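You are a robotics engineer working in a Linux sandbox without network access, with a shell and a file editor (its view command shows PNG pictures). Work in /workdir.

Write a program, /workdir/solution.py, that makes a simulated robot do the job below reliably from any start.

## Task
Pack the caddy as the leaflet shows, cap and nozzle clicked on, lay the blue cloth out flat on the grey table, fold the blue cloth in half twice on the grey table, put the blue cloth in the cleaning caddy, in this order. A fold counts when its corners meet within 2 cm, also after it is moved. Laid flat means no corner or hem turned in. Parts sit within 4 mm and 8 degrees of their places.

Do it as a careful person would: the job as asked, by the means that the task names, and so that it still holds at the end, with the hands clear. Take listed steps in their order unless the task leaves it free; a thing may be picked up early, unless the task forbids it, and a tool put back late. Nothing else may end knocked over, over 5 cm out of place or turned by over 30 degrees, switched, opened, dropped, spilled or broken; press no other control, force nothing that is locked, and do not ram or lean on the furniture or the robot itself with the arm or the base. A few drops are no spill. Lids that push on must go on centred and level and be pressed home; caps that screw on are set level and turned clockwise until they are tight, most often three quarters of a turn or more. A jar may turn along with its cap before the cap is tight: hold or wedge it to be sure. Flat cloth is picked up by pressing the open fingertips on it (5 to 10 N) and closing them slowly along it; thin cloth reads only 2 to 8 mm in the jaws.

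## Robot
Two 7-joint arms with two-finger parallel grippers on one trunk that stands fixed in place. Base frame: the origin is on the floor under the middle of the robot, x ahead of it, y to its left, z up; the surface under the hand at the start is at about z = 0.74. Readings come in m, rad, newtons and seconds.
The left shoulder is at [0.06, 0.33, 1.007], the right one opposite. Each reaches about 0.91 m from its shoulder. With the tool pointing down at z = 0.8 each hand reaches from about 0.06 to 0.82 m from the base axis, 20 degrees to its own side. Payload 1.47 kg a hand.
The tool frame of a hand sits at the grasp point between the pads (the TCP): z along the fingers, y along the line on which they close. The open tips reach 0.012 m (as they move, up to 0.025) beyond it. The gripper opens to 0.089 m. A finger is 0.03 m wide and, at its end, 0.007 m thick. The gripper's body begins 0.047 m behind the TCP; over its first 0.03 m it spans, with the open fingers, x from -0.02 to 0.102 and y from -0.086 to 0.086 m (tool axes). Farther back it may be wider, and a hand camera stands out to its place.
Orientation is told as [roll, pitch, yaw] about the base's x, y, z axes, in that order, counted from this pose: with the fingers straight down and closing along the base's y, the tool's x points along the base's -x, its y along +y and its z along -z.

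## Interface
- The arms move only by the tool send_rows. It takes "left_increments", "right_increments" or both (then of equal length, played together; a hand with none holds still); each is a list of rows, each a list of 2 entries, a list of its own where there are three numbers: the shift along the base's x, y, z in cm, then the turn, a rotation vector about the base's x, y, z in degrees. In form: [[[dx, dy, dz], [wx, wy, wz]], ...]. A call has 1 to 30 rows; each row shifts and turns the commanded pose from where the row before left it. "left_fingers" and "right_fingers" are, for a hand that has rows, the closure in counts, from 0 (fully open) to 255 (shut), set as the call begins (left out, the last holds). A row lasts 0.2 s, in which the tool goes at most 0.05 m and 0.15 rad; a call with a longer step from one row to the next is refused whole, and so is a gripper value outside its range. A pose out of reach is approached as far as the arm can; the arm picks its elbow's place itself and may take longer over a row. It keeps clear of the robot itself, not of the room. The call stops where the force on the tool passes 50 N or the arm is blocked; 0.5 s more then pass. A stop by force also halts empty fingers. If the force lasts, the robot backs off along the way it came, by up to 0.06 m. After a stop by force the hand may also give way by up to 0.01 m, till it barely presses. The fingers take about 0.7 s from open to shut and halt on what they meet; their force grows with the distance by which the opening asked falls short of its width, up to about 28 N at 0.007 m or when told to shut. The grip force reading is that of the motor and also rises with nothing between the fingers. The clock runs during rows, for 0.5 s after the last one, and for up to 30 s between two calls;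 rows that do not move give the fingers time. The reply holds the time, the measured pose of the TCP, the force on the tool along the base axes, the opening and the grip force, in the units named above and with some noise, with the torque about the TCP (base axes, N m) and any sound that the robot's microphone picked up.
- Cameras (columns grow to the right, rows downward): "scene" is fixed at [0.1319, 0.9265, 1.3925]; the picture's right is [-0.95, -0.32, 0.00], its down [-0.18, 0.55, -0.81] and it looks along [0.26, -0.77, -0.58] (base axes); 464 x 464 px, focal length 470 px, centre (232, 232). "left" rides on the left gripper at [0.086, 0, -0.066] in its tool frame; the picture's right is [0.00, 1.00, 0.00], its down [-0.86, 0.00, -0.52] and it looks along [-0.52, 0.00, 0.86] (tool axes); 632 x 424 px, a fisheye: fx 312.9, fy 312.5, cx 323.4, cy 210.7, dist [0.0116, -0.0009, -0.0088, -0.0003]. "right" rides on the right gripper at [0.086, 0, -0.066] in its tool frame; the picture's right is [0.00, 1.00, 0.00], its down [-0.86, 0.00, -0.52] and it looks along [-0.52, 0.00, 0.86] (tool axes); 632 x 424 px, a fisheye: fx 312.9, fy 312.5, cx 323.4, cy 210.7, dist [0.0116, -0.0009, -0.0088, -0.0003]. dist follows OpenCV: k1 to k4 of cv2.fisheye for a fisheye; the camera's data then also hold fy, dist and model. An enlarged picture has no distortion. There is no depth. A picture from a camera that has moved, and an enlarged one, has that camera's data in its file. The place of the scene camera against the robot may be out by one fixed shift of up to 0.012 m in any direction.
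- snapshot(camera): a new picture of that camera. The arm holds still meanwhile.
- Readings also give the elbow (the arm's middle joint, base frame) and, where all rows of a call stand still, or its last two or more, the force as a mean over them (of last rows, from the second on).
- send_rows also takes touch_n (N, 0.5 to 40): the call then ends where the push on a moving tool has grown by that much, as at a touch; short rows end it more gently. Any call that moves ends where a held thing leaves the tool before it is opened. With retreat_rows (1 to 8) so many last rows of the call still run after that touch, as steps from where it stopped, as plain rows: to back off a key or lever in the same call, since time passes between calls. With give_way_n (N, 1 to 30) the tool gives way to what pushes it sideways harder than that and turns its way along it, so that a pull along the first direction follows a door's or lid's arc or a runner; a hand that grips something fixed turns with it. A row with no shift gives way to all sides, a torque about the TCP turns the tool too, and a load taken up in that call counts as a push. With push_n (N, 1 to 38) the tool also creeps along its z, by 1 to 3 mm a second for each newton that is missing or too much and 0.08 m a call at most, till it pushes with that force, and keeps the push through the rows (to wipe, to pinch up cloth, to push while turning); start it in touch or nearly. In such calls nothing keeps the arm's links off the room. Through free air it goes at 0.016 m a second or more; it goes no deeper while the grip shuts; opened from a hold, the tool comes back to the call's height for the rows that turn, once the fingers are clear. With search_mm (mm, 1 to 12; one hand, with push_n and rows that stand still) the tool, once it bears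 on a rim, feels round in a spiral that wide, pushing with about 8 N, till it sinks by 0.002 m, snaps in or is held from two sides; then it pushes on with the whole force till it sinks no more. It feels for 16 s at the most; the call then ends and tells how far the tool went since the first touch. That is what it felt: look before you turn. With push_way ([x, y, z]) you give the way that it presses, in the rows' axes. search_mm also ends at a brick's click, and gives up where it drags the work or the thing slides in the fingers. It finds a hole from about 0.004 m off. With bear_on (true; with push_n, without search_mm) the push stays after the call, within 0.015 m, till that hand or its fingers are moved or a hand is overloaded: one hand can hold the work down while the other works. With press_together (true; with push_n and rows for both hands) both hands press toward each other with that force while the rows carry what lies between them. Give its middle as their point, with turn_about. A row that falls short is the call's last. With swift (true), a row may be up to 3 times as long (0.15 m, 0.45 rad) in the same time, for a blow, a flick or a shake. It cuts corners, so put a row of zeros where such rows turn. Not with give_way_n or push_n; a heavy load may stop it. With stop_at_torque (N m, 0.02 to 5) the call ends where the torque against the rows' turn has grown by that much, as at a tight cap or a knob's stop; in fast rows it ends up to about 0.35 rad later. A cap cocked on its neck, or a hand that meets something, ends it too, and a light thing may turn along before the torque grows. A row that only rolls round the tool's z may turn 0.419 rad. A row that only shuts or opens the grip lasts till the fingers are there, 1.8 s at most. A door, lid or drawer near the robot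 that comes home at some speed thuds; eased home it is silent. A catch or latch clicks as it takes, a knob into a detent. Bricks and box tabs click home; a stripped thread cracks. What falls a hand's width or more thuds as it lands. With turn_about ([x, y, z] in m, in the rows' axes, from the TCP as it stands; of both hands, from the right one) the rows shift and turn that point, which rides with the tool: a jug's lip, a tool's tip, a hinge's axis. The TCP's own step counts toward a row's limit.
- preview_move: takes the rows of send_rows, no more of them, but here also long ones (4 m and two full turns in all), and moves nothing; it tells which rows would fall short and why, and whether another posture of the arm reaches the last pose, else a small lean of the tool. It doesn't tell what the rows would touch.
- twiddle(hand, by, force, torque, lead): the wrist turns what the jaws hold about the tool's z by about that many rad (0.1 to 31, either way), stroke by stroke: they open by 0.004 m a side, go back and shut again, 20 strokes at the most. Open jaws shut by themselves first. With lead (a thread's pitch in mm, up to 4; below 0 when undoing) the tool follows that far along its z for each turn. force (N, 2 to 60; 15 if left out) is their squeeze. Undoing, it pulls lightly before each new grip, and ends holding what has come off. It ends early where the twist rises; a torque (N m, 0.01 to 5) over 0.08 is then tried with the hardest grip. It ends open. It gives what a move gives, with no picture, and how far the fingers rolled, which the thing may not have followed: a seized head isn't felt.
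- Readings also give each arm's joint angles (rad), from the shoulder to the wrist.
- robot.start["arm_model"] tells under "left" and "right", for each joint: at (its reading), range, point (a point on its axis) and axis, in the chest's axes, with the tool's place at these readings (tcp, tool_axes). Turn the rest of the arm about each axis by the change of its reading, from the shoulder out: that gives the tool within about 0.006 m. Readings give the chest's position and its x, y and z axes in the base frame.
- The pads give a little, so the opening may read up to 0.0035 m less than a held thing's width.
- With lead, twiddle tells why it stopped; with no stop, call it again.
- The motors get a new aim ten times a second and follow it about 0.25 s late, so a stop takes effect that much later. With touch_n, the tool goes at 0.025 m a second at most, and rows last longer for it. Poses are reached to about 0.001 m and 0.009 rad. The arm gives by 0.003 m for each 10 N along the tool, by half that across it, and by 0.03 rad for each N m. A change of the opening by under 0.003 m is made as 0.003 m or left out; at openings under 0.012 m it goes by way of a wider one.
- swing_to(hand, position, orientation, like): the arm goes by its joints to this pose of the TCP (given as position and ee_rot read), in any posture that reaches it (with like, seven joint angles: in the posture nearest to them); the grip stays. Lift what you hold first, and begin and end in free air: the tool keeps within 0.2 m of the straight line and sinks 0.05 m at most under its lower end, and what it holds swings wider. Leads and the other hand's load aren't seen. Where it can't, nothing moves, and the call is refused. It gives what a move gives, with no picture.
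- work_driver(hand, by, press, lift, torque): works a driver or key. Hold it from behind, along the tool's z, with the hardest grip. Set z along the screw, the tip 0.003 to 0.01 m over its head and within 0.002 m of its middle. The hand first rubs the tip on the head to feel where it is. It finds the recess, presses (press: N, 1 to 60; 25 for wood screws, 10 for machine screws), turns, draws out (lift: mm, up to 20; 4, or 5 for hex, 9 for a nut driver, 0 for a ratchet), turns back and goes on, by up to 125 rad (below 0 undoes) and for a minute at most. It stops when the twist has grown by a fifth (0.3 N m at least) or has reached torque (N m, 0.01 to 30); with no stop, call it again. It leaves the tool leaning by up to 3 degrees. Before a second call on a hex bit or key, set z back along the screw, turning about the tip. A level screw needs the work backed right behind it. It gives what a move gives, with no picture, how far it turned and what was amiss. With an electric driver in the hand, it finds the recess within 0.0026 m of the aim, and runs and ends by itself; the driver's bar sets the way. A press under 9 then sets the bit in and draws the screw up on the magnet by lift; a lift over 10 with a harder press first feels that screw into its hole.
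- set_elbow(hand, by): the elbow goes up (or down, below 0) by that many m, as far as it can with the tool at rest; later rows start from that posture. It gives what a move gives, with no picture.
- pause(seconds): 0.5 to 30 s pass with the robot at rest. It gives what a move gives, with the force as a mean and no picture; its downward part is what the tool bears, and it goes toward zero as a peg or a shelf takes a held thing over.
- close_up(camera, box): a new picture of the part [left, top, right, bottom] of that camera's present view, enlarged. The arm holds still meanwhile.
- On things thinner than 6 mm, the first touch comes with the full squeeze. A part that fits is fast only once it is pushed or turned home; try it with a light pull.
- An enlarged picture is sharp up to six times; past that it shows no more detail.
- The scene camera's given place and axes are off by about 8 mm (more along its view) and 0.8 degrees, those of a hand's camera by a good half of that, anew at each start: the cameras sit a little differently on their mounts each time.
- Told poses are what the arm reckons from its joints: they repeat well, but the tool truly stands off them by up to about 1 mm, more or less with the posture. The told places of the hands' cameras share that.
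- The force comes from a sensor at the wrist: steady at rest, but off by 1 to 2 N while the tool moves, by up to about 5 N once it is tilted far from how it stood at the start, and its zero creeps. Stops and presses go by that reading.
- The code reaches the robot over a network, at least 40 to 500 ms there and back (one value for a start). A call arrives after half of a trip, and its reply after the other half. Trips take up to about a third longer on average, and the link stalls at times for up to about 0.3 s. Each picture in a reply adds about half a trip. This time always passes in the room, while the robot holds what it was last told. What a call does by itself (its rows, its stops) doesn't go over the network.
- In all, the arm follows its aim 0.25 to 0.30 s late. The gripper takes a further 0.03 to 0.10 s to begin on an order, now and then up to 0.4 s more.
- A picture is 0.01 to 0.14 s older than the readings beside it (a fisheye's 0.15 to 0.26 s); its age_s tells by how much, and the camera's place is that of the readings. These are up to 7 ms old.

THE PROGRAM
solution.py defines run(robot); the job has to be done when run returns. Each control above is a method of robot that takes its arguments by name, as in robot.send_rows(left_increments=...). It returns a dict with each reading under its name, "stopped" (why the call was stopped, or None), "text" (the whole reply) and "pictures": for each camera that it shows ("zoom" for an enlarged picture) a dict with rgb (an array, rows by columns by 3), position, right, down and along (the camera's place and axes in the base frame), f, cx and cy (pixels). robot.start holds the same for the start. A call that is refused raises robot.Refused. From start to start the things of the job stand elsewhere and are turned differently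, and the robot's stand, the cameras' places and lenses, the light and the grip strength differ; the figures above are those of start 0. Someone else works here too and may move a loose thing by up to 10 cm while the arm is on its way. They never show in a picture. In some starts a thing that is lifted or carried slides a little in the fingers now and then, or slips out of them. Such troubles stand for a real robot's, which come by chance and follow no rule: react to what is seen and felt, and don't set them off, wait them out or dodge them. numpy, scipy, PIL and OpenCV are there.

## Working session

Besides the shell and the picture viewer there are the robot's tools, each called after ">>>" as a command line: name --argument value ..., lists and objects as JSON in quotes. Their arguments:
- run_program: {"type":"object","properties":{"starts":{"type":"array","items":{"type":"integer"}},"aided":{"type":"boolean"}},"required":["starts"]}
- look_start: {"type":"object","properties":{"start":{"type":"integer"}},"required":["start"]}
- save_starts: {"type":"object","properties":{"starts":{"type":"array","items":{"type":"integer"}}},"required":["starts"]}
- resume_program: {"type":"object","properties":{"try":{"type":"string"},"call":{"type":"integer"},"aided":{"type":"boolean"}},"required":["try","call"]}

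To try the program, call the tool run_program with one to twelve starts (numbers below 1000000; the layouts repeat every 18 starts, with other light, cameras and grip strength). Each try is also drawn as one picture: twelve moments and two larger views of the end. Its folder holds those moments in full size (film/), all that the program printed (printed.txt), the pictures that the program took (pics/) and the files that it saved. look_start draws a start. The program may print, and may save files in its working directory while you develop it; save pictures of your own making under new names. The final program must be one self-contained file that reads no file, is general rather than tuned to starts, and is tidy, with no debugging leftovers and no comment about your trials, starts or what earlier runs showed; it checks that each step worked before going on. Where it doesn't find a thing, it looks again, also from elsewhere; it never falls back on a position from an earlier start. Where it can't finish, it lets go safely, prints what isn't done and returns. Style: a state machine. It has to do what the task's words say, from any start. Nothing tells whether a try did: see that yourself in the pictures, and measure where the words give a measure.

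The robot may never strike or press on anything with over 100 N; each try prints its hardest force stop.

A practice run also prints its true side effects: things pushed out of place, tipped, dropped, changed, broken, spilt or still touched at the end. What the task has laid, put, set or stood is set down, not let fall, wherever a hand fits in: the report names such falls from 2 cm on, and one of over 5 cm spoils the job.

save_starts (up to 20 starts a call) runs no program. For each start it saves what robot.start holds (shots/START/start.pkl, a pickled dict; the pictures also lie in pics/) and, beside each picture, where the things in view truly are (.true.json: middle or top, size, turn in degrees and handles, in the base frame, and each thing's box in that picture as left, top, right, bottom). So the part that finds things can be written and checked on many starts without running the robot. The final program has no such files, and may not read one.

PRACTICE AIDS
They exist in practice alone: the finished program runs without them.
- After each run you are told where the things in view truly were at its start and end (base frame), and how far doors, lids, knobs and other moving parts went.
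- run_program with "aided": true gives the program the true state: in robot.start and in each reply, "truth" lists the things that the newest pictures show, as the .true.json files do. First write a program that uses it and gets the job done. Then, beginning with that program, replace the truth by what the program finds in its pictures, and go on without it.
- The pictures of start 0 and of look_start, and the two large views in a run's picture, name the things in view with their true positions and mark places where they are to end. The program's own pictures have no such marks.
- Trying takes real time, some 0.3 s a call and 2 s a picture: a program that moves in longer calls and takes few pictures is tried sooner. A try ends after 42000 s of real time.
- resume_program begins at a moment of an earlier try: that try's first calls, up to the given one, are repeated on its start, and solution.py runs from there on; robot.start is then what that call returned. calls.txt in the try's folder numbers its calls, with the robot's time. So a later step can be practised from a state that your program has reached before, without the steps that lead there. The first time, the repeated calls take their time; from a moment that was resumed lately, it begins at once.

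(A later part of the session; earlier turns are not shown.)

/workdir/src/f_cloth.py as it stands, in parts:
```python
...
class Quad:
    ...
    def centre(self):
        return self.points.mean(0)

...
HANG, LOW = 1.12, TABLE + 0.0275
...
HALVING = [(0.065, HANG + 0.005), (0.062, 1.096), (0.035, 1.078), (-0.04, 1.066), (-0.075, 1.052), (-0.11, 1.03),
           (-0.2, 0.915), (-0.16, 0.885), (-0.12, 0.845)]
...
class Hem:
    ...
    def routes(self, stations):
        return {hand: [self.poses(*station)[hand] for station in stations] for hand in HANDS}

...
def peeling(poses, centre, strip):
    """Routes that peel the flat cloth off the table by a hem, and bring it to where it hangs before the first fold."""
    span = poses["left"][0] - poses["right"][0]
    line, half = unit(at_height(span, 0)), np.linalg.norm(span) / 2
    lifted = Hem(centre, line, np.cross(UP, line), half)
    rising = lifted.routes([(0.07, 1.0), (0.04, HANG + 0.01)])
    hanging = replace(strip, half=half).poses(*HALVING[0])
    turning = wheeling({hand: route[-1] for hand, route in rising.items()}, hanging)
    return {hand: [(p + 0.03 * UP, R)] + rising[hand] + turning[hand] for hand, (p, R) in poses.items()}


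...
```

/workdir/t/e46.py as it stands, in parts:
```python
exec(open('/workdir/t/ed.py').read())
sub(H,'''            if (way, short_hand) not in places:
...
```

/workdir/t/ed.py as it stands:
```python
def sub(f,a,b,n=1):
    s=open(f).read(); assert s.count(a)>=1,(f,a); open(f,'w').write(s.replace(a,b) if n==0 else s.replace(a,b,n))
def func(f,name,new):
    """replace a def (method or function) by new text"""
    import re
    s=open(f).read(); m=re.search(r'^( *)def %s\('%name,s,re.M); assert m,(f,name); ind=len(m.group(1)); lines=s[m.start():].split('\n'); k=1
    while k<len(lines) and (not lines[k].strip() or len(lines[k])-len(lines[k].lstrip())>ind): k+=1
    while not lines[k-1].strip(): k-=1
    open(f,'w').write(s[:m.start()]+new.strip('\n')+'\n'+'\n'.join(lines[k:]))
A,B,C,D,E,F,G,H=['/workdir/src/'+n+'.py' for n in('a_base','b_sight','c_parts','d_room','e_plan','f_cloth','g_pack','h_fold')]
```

```bash
cd /workdir && cat > /tmp/e2.py <<'EOF'
exec(open('/workdir/t/ed.py').read())
sub(F,'''    rising = lifted.routes([(0.07, 1.0), (0.04, HANG + 0.01)])
''','''    onward = 0.6 * (strip.middle + HALVING[0][0] * strip.out - centre) @ lifted.out
    rising = lifted.routes([(0.07, 1.0), (max(onward, 0.04), HANG + 0.01)])
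''')
EOF
python3 /tmp/e2.py; python3 t/sl.py 2>&1 | sort -n; grep -c PRESS_HOME runs/04[5-9]*/log.txt runs/05*/log.txt | grep -v ":0"; cat exp/rs.py; cat exp/r51.py; ls runs/055_start101/pics | sed -n '1,200p' | grep png | tr '\n' ' '; cat t/vs.py
```

```text
0 | [ 0.46 -0.04] room 33: 0.23(-16) -0.30(15) 0.30(15) | [ 0.47  -0.025] room 37: 0.30(-15) -0.50(15) 0.30(15)
1 | [0.46  0.085] room 37: 0.16(-16) 0.15(15) 0.06(15) | [0.48  0.085] room 38: 0.22(-16) 0.08(15) 0.03(15)
2 | [0.46 0.04] room 36: 0.22(-16) -0.11(15) 0.26(15) | [0.49 0.03] room 33: 0.30(-16) -0.00(15) 0.16(15)
3 | [ 0.46 -0.02] room 36: 0.22(-15) 0.30(15) -0.07(15) | [ 0.46 -0.03] room 35: 0.22(-16) 0.02(15) 0.29(15)
4 | [0.46  0.115] room 36: 0.13(-16) 0.16(15) -0.04(15) | [0.46  0.105] room 35: 0.23(-15) 0.30(15) -0.50(15)
5 | [0.46  0.075] room 38: 0.17(-16) 0.14(15) 0.10(15) | [0.48  0.075] room 38: 0.24(-16) 0.07(15) 0.06(15)
6 | [0.46 0.  ] room 36: 0.27(-16) 0.03(15) 0.24(15) | [0.47 0.  ] room 36: 0.30(-16) 0.01(15) 0.24(15)
7 | [0.46 0.  ] room 56: 0.27(-16) 0.06(15) 0.24(15) | [0.47 0.  ] room 40: 0.30(-16) 0.04(15) 0.24(15)
8 | [0.47  0.025] room 12: 0.30(-15) 0.27(15) 0.02(15) | [0.48  0.025] room 12: 0.30(-15) 0.24(15) 0.00(15)
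9 | [0.46 0.  ] room 56: 0.27(-16) 0.06(15) 0.24(15) | [0.47 0.  ] room 40: 0.30(-16) 0.04(15) 0.24(15)
10 | [0.46 0.  ] room 56: 0.27(-16) 0.06(15) 0.24(15) | [0.47 0.  ] room 40: 0.30(-16) 0.04(15) 0.24(15)
11 | [0.46 0.  ] room 56: 0.27(-16) 0.06(15) 0.24(15) | [0.47 0.  ] room 40: 0.30(-16) 0.04(15) 0.24(15)
12 | [0.46 0.  ] room 53: 0.27(-16) 0.06(15) 0.24(15) | [0.47 0.  ] room 40: 0.30(-16) 0.04(15) 0.24(15)
13 | [0.45  0.035] room 29: 0.20(-16) -0.07(15) 0.27(15) | [0.46  0.035] room 29: 0.23(-16) -0.09(15) 0.27(15)
14 | [0.46  0.095] room 37: 0.15(-16) 0.16(15) 0.03(15) | [0.48  0.095] room 37: 0.21(-16) 0.10(15) -0.01(15)
15 | [ 0.46  -0.015] room 35: 0.24(-16) 0.04(15) 0.26(15) | [0.47 0.  ] room 35: 0.29(-15) 0.25(15) 0.07(15)
16 | [0.46 0.  ] room 56: 0.27(-16) 0.06(15) 0.24(15) | [0.47 0.  ] room 40: 0.30(-16) 0.04(15) 0.24(15)
17 | [0.46 0.  ] room 44: 0.27(-16) 0.06(15) 0.24(15) | [0.47 0.  ] room 40: 0.30(-16) 0.04(15) 0.24(15)
runs/045_start39/log.txt:1
runs/045_start51/log.txt:1
runs/046_start51/log.txt:1
runs/047_start59/log.txt:1
runs/047_start63/log.txt:1
runs/047_start69/log.txt:1
runs/048_start74/log.txt:1
runs/048_start78/log.txt:1
runs/049_start22/log.txt:1
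runs/049_start24/log.txt:1
runs/049_start33/log.txt:1
runs/049_start56/log.txt:1
runs/055_start101/log.txt:1
runs/055_start113/log.txt:1
runs/055_start114/log.txt:2
runs/055_start117/log.txt:2
runs/055_start121/log.txt:2
runs/055_start122/log.txt:1
def restore(robot,run,cls):
    d='/workdir/runs/%s/'%run; V=pickle.load(open(d+'views.pkl','rb')); calls=pickle.load(open(d+'calls.pkl','rb'))
    if 'arm_model' not in robot.start: robot.start['arm_model']=pickle.load(open('/workdir/shots/0/start.pkl','rb'))['arm_model']
    robot.start.setdefault('pictures',{})['scene']=robot.snapshot(camera='scene')['pictures']['scene']
    j=cls(robot); _LAST[0]=robot.start
    for n,h,tool,gap,m,g,T in V: j.cameras.mounts[h],j.cameras.greys[h]=m,g
    for h in HANDS: j.cameras.lenses[h]=View(j.cameras.picture(h),j.body.pose(h),j.cameras.mounts[h],j.cameras.greys[h])
    for c in calls:
        for slab,name in((CADDY,'cleaning caddy'),(BOARD,'parts board')):
            t=truth(name,c[3]) if c[3].get('truth') else None
            if t and slab not in j.room.slabs: j.room.lay(Laid(slab,at_height(t['centre'],slab.top),np.radians(t['yaw'])))
    j.cloth_centre=at_height(truth('blue cloth')['centre'],TABLE); j.room.cloth_top=TABLE+.03; j.t0=j.body.reading['time_s']
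    return j
def pack_virtual(j):
    for q in PARTS: j.room.parts[q]=seat_of(q,j.room); j.room.packed.add(q)
def experiment(robot):
    j=restore(robot,'045_start%d'%START,Folder); del j.t0
    for q in PARTS[:4]:
        t=truth(TN[q],robot.start); j.room.parts[q]=seat_of(q,j.room); j.room.packed.add(q)
    t=truth('cleaning caddy',robot.start)
    if t: j.room.lay(Laid(CADDY,at_height(t['centre'],.769),np.radians(t['yaw'])))
    j.part=NOZZLE; LIMIT[:]=[900,70,4]
    if START==51:
        j.room.parts[NOZZLE]=seat_of(NOZZLE,j.room); j.trip=Transfer('right',GRIPS[NOZZLE][0],None,None,None,True,0)
        drive2(j,j.press_home,'after_packing')
    else: drive2(j,j.find_part,'after_packing')
000_left.png 000_right.png 000_scene.png 003_left.png 004_zoom.png 005_zoom.png 006_right.png 007_zoom.png 008_zoom.png 010_left.png 011_right.png 016_zoom.png 023_zoom.png 028_zoom.png 035_zoom.png 038_left.png 044_zoom.png 053_right.png 056_zoom.png 062_zoom.png 065_zoom.png 074_right.png 076_zoom.png 079_zoom.png 087_zoom.png 089_left.png 093_zoom.png 108_zoom.png 114_zoom.png 116_zoom.png 123_zoom.png 125_left.png 129_zoom.png 130_left.png 133_zoom.png 139_zoom.png 141_zoom.png 150_zoom.png 154_left.png 158_zoom.png 161_zoom.png 172_zoom.png 179_right.png 181_zoom.png 182_right.png 184_right.png 188_zoom.png 189_left.png 191_left.png 193_left.png 195_left.png 199_zoom.png 205_zoom.png 207_zoom.png 220_zoom.png 244_left.png 245_right.png 246_zoom.png 247_zoom.png 249_zoom.png 255_zoom.png 265_zoom.png 266_right.png 268_zoom.png 269_zoom.png 277_zoom.png 278_zoom.png 282_zoom.png 283_right.png 285_zoom.png 292_zoom.png 298_zoom.png 299_right.png 302_zoom.png 305_zoom.png 307_zoom.png 316_zoom.png 322_right.png 329_zoom.png exec(open('/workdir/t/ld.py').read())
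# vs.py cols size run:n,n ...
cols,size=int(sys.argv[1]),int(sys.argv[2]); ims=[]
for a in sys.argv[3:]:
    run,ns=a.split(':'); V=views(run); keys=sorted(V)
    for n in ns.split(','):
        n=int(n); n=keys[n] if n<0 else n
        if n not in V: print('no',n,keys); continue
        v,T=V[n]; im=plain(v,size); k=size/max(v.size)
        for i,c in enumerate(T.get('blue cloth',{}).get('own_corners',[])):
            q=v.pixels(c)*k; cv2.circle(im,(int(q[0]),int(q[1])),2,(0,0,255),-1); cv2.putText(im,str(i),(int(q[0])+3,int(q[1])-3),0,.4,(0,255,255))
        ims.append(label(im,run[4:].replace('start','')+':%d'%n))
tile(ims,cols)
```

```bash
cd /workdir && cat > /tmp/e2.py <<'EOF'
exec(open('/workdir/t/ed.py').read())
sub(F,'''    onward = 0.6 * (strip.middle + HALVING[0][0] * strip.out - centre) @ lifted.out
    rising = lifted.routes([(0.07, 1.0), (max(onward, 0.04), HANG + 0.01)])
''','''    to_middle_line = -centre[1] * lifted.out[1]
    rising = lifted.routes([(0.07, 1.0), (max(to_middle_line, 0.04), HANG + 0.01)])
''')
EOF
python3 /tmp/e2.py; for r in 055_start114 055_start117 055_start121 055_start113 055_start122; do echo == $r; tac runs/$r/log.txt | sed -n '/AFTER_PACKING/,/GRASP_PART nozzle/p' | tac | cut -c1-200 | grep -v "STOP.*changed"; done
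```

```text
== 055_start114
#146 t=344.9 real=504 GRASP_PART nozzle | r [0.4775 0.2954 0.8239] gap 88.9
#149 t=351.4 real=511 CARRY_PART nozzle | r [0.5331 0.3106 0.7878] gap 14.7
      seat True caddy s1.00 base blower s1.00 [ 0.4128 -0.5715  0.7919] t0.4 ERR[ 0.8  0.5 -0.1] T0
#153 t=363.2 real=533 AIM_PART nozzle | r [ 0.4303 -0.6384  0.9271] gap 14.7
      held nominal nozzle s1.00 [ 0.4242 -0.6155  0.9296] t0.4 ERR[-0.8  3.5  1.6] T2 | fit nozzle s0.21 [ 0.4242 -0.6155  0.9289] t0.4 ERR[-0.8  3.5  0.9] T2 d_tool [ 0.5 -0.   0.5] dang 0.0
#154 t=363.2 real=534 SEAT_PART nozzle | r [ 0.4303 -0.6384  0.9271] gap 14.7
      down 11.3 F [ 0.5 -0.7  0.5]
      press 37 {} z 0.8496 F [-0.9 -1.7 28.8] gap 14.7 False [0.416, -0.583, 0.855]
      press 2 {} z 0.8503 F [ 0.8 -3.8  4.3] gap 14.7 False [0.415, -0.581, 0.856]
   #159 send_rows TEXT the right tool went since the first touch: [-0.0011, 0.0046, -0.0004]
      press 36 {'search_mm': 5} z 0.8497 F [ 0.  -2.5  7.8] gap 14.7 False [0.414, -0.576, 0.856]
      press 37 {} z 0.8422 F [-2.2 -0.1 28.9] gap 14.3 False [0.415, -0.576, 0.852]
      press 2 {} z 0.8429 F [ 0.1 -2.1  5. ] gap 14.3 False [0.414, -0.575, 0.852]
#163 t=393.2 real=622 CHECK_SEAT nozzle | r [ 0.4292 -0.6317  0.8956] gap 34.3
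#165 t=394.5 real=624 NOTE_PACKED nozzle | r [ 0.4291 -0.6318  0.8958] gap 88.9
#165 t=394.5 real=624 PRESS_HOME nozzle | r [ 0.4291 -0.6318  0.8958] gap 88.9
      press 18 {} z 0.8663 F [-2.4  4.  17.1] gap 14.7 False [0.414, -0.57, 0.859]
      press 2 {} z 0.8661 F [0.1 0.2 2.6] gap 14.7 False [0.412, -0.57, 0.859]
      down 8.8 F [-0.3 -0.1  0.6]
   #182 send_rows TEXT heard: snap
      press 37 {} z 0.8948 F [-1.3  0.6 32.6] gap 0.0 True [0.416, -0.566, 0.854]
      press 2 {} z 0.8949 F [ 0.4 -0.7  8.3] gap 0.0 True [0.413, -0.564, 0.853]
#184 t=432.0 real=675 CHECK_SEAT nozzle | r [ 0.4103 -0.5724  0.9361] gap 0.0
#186 t=433.4 real=678 NOTE_PACKED nozzle | r [ 0.4097 -0.5719  0.9361] gap 88.9
#186 t=433.4 real=678 NEXT_PART nozzle | r [ 0.4097 -0.5719  0.9361] gap 88.9
#186 t=433 real=678 AFTER_PACKING gaps 88.9 88.9 apart 1225 open 0.25 top 70 C [[434, 34, 1], [351, -59, 1], [374, -185, 1], [496, -16, 1]]
== 055_start117
#87 t=190.4 real=276 GRASP_PART nozzle | l [0.5596 0.4009 0.8299] gap 88.8
#90 t=196.3 real=282 CARRY_PART nozzle | l [0.551  0.4331 0.7745] gap 14.9
      seat True caddy s0.78 base blower s0.97 [ 0.3905 -0.3117  0.7909] t0.3 ERR[-2.5 -2.7 -1.1] T0
#93 t=204.8 real=300 AIM_PART nozzle | l [ 0.4243 -0.2531  0.925 ] gap 14.9
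      held nominal nozzle s1.00 [ 0.413  -0.2725  0.9265] t0.4 ERR[-1.  -0.5 -0.5] T1 | fit nozzle s0.19 [ 0.413  -0.2725  0.927 ] t0.5 ERR[-1.  -0.5 -0. ] T1 d_tool [-0.3 -0.  -0.3] dang 0.0
#94 t=204.8 real=302 SEAT_PART nozzle | l [ 0.4243 -0.2531  0.925 ] gap 14.9
      down 12.0 F [-0.1 -0.3  0.5]
      press 37 {} z 0.8512 F [-4.3  3.2 27.2] gap 14.9 False [0.388, -0.323, 0.853]
      press 2 {} z 0.8516 F [-1.  -2.7  9.8] gap 14.9 False [0.387, -0.322, 0.853]
   #99 send_rows TEXT the left tool went since the first touch: [0.0021, 0.0042, 0.0029]
      press 36 {'search_mm': 5} z 0.8545 F [-1.5 -2.3 10. ] gap 14.9 False [0.39, -0.317, 0.856]
      press 37 {} z 0.8495 F [-4.2  0.8 31.8] gap 14.9 False [0.39, -0.322, 0.852]
      press 2 {} z 0.8508 F [-1.4 -4.  14.5] gap 14.9 False [0.389, -0.319, 0.853]
#103 t=235.8 real=395 CHECK_SEAT nozzle | l [ 0.4286 -0.2458  0.8914] gap 34.3
#105 t=237.1 real=397 NOTE_PACKED nozzle | l [ 0.428  -0.2462  0.892 ] gap 88.8
#105 t=237.1 real=397 PRESS_HOME nozzle | l [ 0.428  -0.2462  0.892 ] gap 88.8
      press 18 {} z 0.8637 F [-0.4  1.5 14.8] gap 14.9 False [0.391, -0.321, 0.859]
      press 2 {} z 0.8639 F [0.7 0.8 3. ] gap 14.9 False [0.389, -0.322, 0.86]
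      down 10.1 F [0.1 0.1 1.1]
      press 37 {} z 0.9009 F [ 0.8 -4.7 34.4] gap 0.0 False [0.396, -0.318, 0.856]
      press 2 {} z 0.9020 F [-0.1 -0.9 11.3] gap 0.0 False [0.392, -0.317, 0.856]
#126 t=281.2 real=454 CHECK_SEAT nozzle | r [ 0.3839 -0.3243  0.9335] gap 0.0
#128 t=282.8 real=456 NOTE_PACKED nozzle | r [ 0.384  -0.3242  0.9335] gap 88.8
#128 t=282.8 real=456 PRESS_HOME nozzle | r [ 0.384  -0.3242  0.9335] gap 88.8
      press 18 {} z 0.8634 F [-0.2  2.3 16. ] gap 15.1 False [0.392, -0.323, 0.857]
      press 2 {} z 0.8635 F [1.2 1.1 4.2] gap 15.1 False [0.389, -0.323, 0.857]
      down 7.6 F [0.  0.1 1. ]
   #145 send_rows TEXT heard: snap
      press 37 {} z 0.8999 F [-1.4  0.8 35.9] gap 0.0 True [0.396, -0.319, 0.854]
      press 2 {} z 0.9008 F [0.8 0.3 9.8] gap 0.0 True [0.392, -0.319, 0.854]
#147 t=319.4 real=506 CHECK_SEAT nozzle | r [ 0.3852 -0.3275  0.9339] gap 0.0
#149 t=321.0 real=508 NOTE_PACKED nozzle | r [ 0.3853 -0.3274  0.9338] gap 88.8
#149 t=321.0 real=508 NEXT_PART nozzle | r [ 0.3853 -0.3274  0.9338] gap 88.8
#149 t=321 real=508 AFTER_PACKING gaps 88.8 88.8 apart 980 open 0.25 top 72 C [[452, 169, 1], [358, 83, 1], [358, -44, 1], [514, 126, 2]]
== 055_start121
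#108 t=245.6 real=357 GRASP_PART nozzle | r [0.5702 0.1026 0.807 ] gap 88.9
#111 t=250.8 real=363 CARRY_PART nozzle | r [0.5422 0.1473 0.7683] gap 14.4
      seat True caddy s1.00 base blower s1.00 [ 0.308  -0.3288  0.7919] t0.0 ERR[ 0.   1.2 -0.1] T0
#114 t=260.0 real=383 AIM_PART nozzle | r [ 0.3561 -0.2804  0.9252] gap 14.4
      held nominal nozzle s1.00 [ 0.3404 -0.2961  0.9278] t0.4 ERR[-0.6 -0.1  0.8] T1 | fit nozzle s0.20 [ 0.3404 -0.2961  0.9268] t0.4 ERR[-0.6 -0.1 -0.2] T1 d_tool [ 0.8 -0.   0.7] dang 0.0
#115 t=260.0 real=385 SEAT_PART nozzle | r [ 0.3561 -0.2804  0.9252] gap 14.4
      down 11.5 F [0.2 0.2 0.7]
      press 37 {} z 0.8495 F [ 0.5  2.1 24.2] gap 14.4 False [0.315, -0.323, 0.856]
      press 2 {} z 0.8501 F [2.1 1.5 7.1] gap 14.4 False [0.314, -0.324, 0.856]
   #120 send_rows TEXT the right tool went since the first touch: [-0.0048, 0.0017, 0.0002]
      press 36 {'search_mm': 5} z 0.8504 F [ 2.3 -3.2  9.3] gap 14.4 False [0.309, -0.323, 0.857]
      press 37 {} z 0.8426 F [ 2.3 -3.9 28.8] gap 14.0 False [0.311, -0.322, 0.855]
      press 2 {} z 0.8435 F [ 2.8 -1.5  6.2] gap 14.0 False [0.309, -0.322, 0.855]
#124 t=289.1 real=464 CHECK_SEAT nozzle | r [ 0.3507 -0.2752  0.897 ] gap 33.9
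#126 t=290.4 real=467 NOTE_PACKED nozzle | r [ 0.3509 -0.2753  0.8971] gap 88.9
#126 t=290.4 real=467 PRESS_HOME nozzle | r [ 0.3509 -0.2753  0.8971] gap 88.9
      press 18 {} z 0.8650 F [-3.4 -2.3 17.7] gap 14.8 False [0.31, -0.33, 0.858]
      press 2 {} z 0.8650 F [-0.1 -0.6  0.6] gap 14.8 False [0.309, -0.33, 0.858]
      down 7.6 F [-0.1 -0.4  0.7]
      press 37 {} z 0.9015 F [ 2.5 -0.4 36.8] gap 0.0 False [0.312, -0.332, 0.855]
      press 2 {} z 0.9031 F [ 0.7 -0.3 10.3] gap 0.0 False [0.308, -0.332, 0.856]
#145 t=324.2 real=512 CHECK_SEAT nozzle | r [ 0.3042 -0.3325  0.9352] gap 0.0
#147 t=325.7 real=514 NOTE_PACKED nozzle | r [ 0.3042 -0.3325  0.9352] gap 88.9
#147 t=325.7 real=514 PRESS_HOME nozzle | r [ 0.3042 -0.3325  0.9352] gap 88.9
      press 18 {} z 0.8650 F [-2.3  0.  15.7] gap 14.8 False [0.31, -0.332, 0.855]
   #159 send_rows TEXT heard: snap
      press 2 {} z 0.8645 F [0.5 0.5 2.6] gap 14.8 True [0.308, -0.333, 0.854]
      down 4.2 F [ 0.  -0.3  1. ]
#164 t=357.0 real=554 CHECK_SEAT nozzle | r [ 0.3023 -0.3344  0.9402] gap 0.0
      seated True nozzle s0.41 [ 0.3048 -0.3304  0.8522] t0.1 ERR[-2.2  1.6 -1.8] T6 off [ 0.5  0.6 -0.1]
#166 t=358.4 real=557 NOTE_PACKED nozzle | r [ 0.3025 -0.3342  0.9406] gap 88.9
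#166 t=358.4 real=557 NEXT_PART nozzle | r [ 0.3025 -0.3342  0.9406] gap 88.9
#166 t=358 real=557 AFTER_PACKING gaps 88.9 88.9 apart 978 open 0.23 top 77 C [[403, 55, 1], [338, -37, 1], [352, -171, 1], [481, 6, 1]]
== 055_start113
#84 t=197.9 real=307 GRASP_PART nozzle | l [0.2234 0.3599 0.8057] gap 88.8
#87 t=204.3 real=314 CARRY_PART nozzle | l [0.2054 0.3086 0.7688] gap 14.8
      seat True caddy s0.80 base blower s0.88 [ 0.444  -0.2068  0.7905] t0.3 ERR[-1.  -0.8 -1.5] T0
#91 t=215.2 real=339 AIM_PART nozzle | l [ 0.4786 -0.1477  0.9244] gap 14.8
      held nominal nozzle s1.00 [ 0.4671 -0.1675  0.9264] t0.4 ERR[ 0.1  0.5 -1.6] T1 | fit nozzle s0.11 [ 0.4671 -0.1675  0.9271] t0.5 ERR[ 0.1  0.5 -0.9] T1 d_tool [-0.5  0.  -0.5] dang 0.0
#92 t=215.2 real=341 SEAT_PART nozzle | l [ 0.4786 -0.1477  0.9244] gap 14.8
      down 11.2 F [-0.4  1.6  1.9]
      press 37 {} z 0.8501 F [-5.3  5.1 29.9] gap 14.8 False [0.44, -0.221, 0.852]
      press 2 {} z 0.8506 F [-0.8 -0.8  9.4] gap 14.8 False [0.438, -0.219, 0.852]
   #97 send_rows TEXT the left tool went since the first touch: [-0.0043, 0.0023, 0.0014]
      press 36 {'search_mm': 5} z 0.8522 F [ 2.5 -0.2 10.4] gap 14.8 False [0.434, -0.216, 0.854]
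      press 37 {} z 0.8487 F [-0.7  6.1 35.2] gap 14.8 False [0.439, -0.218, 0.851]
      press 2 {} z 0.8497 F [ 1.7  0.  12.7] gap 14.8 False [0.435, -0.217, 0.852]
#101 t=246.6 real=428 CHECK_SEAT nozzle | l [ 0.4704 -0.1451  0.8938] gap 34.0
      seated True nozzle s0.44 [ 0.445  -0.2066  0.8531] t0.7 ERR[ 2.   4.4 -3.9] T21 off [0.9 0.5 2.2]
#103 t=248.0 real=431 NOTE_PACKED nozzle | l [ 0.4704 -0.1453  0.8937] gap 88.8
#103 t=248.0 real=431 PRESS_HOME nozzle | l [ 0.4704 -0.1453  0.8937] gap 88.8
      press 18 {} z 0.8631 F [-2.8 -1.1 16.5] gap 14.8 False [0.448, -0.203, 0.857]
      press 2 {} z 0.8627 F [ 0.1 -0.8  2.8] gap 14.8 False [0.446, -0.203, 0.857]
      down 8.7 F [-0.5 -0.2  0.9]
   #121 send_rows TEXT heard: snap
      press 37 {} z 0.8993 F [-1.9 -0.9 36.9] gap 0.0 True [0.452, -0.203, 0.853]
      press 2 {} z 0.9008 F [0.1 0.3 9.4] gap 0.0 True [0.448, -0.204, 0.853]
#123 t=294.9 real=493 CHECK_SEAT nozzle | r [ 0.4449 -0.2095  0.9336] gap 0.0
      seated True nozzle s0.41 [ 0.4481 -0.2042  0.8502] t0.4 ERR[ 0.1 -0.2 -2.8] T3 off [ 1.8  0.1 -0.7]
#125 t=296.6 real=496 NOTE_PACKED nozzle | r [ 0.445  -0.2093  0.9337] gap 88.8
#125 t=296.6 real=496 NEXT_PART nozzle | r [ 0.445  -0.2093  0.9337] gap 88.8
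#125 t=297 real=496 AFTER_PACKING gaps 88.8 88.8 apart 875 open 0.26 top 65 C [[491, 197, 1], [421, 100, 1], [368, -42, 1], [555, 110, 2]]
== 055_start122
#107 t=273.3 real=400 GRASP_PART nozzle | l [0.5566 0.4274 0.8324] gap 89.0
#110 t=280.6 real=407 CARRY_PART nozzle | l [0.5582 0.4301 0.7675] gap 14.1
      seat True caddy s0.91 base blower s0.97 [ 0.3101 -0.2872  0.7903] t0.1 ERR[ 0.1  0.8 -1.7] T0
      change_posture left [ 0.3328 -0.2037  1.0199] [ 0.702  0.321  0.047  2.18   2.059  1.428 -2.581]
#115 t=295.6 real=432 AIM_PART nozzle | l [ 0.3324 -0.2025  0.8745] gap 13.1
      held nominal nozzle s1.00 [ 0.3266 -0.2245  0.8693] t0.2 ERR[1.6 0.5 2.3] T1 | fit nozzle s0.45 [ 0.3266 -0.2246  0.8694] t0.2 ERR[1.6 0.4 2.4] T1 d_tool [0.  0.  0.1] dang 0.0
#116 t=295.6 real=434 SEAT_PART nozzle | l [ 0.3324 -0.2025  0.8745] gap 13.1
      down 14.2 F [-2.5 -2.6  0.9]
      press 37 {} z 0.8618 F [-3.7 -1.8 31.6] gap 13.4 False [0.308, -0.299, 0.855]
      press 2 {} z 0.8630 F [-2.4 -6.5 11.3] gap 13.4 False [0.307, -0.295, 0.856]
   #121 send_rows TEXT the left tool went since the first touch: [0.0023, 0.0047, 0.0009]
      press 36 {'search_mm': 5} z 0.8640 F [-4.7 -5.3  8.4] gap 13.4 False [0.31, -0.29, 0.857]
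      press 37 {} z 0.8614 F [-6.9 -0.6 35.8] gap 13.4 False [0.31, -0.296, 0.856]
      press 2 {} z 0.8627 F [-4.1 -6.3 13.2] gap 13.4 False [0.31, -0.292, 0.857]
#125 t=327.4 real=502 CHECK_SEAT nozzle | l [ 0.3368 -0.2     0.8485] gap 33.9
      seated True nozzle s0.48 [ 0.3117 -0.2887  0.8533] t0.7 ERR[ 1.7  2.3 -4.7] T15 off [ 0.6 -0.7  2.6]
#127 t=329.0 real=512 NOTE_PACKED nozzle | l [ 0.3366 -0.2005  0.8487] gap 88.3
#127 t=329.0 real=512 PRESS_HOME nozzle | l [ 0.3366 -0.2005  0.8487] gap 88.3
      press 18 {} z 0.8632 F [-2.7  1.1 17.9] gap 15.4 False [0.313, -0.288, 0.858]
      press 2 {} z 0.8634 F [0.  0.9 3.1] gap 15.4 False [0.31, -0.289, 0.858]
      down 8.9 F [0.4 0.3 0.6]
   #146 send_rows TEXT heard: snap
      press 37 {} z 0.8985 F [-0.6 -1.2 32.8] gap 0.0 True [0.313, -0.285, 0.853]
      press 2 {} z 0.8996 F [1.  0.5 8.6] gap 0.0 True [0.31, -0.287, 0.853]
#148 t=380.5 real=581 CHECK_SEAT nozzle | r [ 0.3108 -0.2912  0.9342] gap 0.0
      seated True nozzle s0.56 [ 0.3114 -0.286   0.8501] t0.4 ERR[ 0.4 -0.  -2.9] T1 off [ 0.4 -0.7 -0.5]
#150 t=382.2 real=584 NOTE_PACKED nozzle | r [ 0.3111 -0.2911  0.9343] gap 89.0
#150 t=382.2 real=584 NEXT_PART nozzle | r [ 0.3111 -0.2911  0.9343] gap 89.0
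#150 t=382 real=584 AFTER_PACKING gaps 88.3 89.0 apart 936 open 0.29 top 63 C [[431, 231, 1], [338, 173, 1], [301, 46, 1], [519, 174, 4]]
```

```bash
cd /workdir && ls && ls v | tail -5 && ls runs | tail -15 && wc -l src/* && cat mkf.sh
```

```text
__pycache__
exp
lc.sh
lg.sh
mk.sh
mkf.sh
mkp.sh
mkx.sh
mont.py
pics
runs
s2.sh
s3.sh
shots
solution.py
src
src_045
src_047
src_048
src_049
src_051
src_052
src_0800
src_1130
src_1600
start0
summ.sh
t
tab.py
v
m.png
m1.png
p1.txt
p2.txt
sol_052.py
052_start111
053_start101
054_start101
055_start101
055_start112
055_start113
055_start114
055_start115
055_start116
055_start117
055_start118
055_start119
055_start120
055_start121
055_start122
   279 src/a_base.py
   225 src/b_sight.py
   444 src/c_parts.py
    14 src/camx.py
   141 src/d_room.py
    40 src/dev.py
    51 src/dev2.py
   183 src/e_plan.py
   430 src/f_cloth.py
   547 src/g_pack.py
   497 src/h_fold.py
    11 src/i_run.py
    57 src/xlib.py
  2919 total
#!/bin/bash
cd /workdir; cat src/a_base.py src/b_sight.py src/c_parts.py src/d_room.py src/e_plan.py src/f_cloth.py src/g_pack.py src/h_fold.py src/i_run.py > solution.py; python3 -m py_compile solution.py
```

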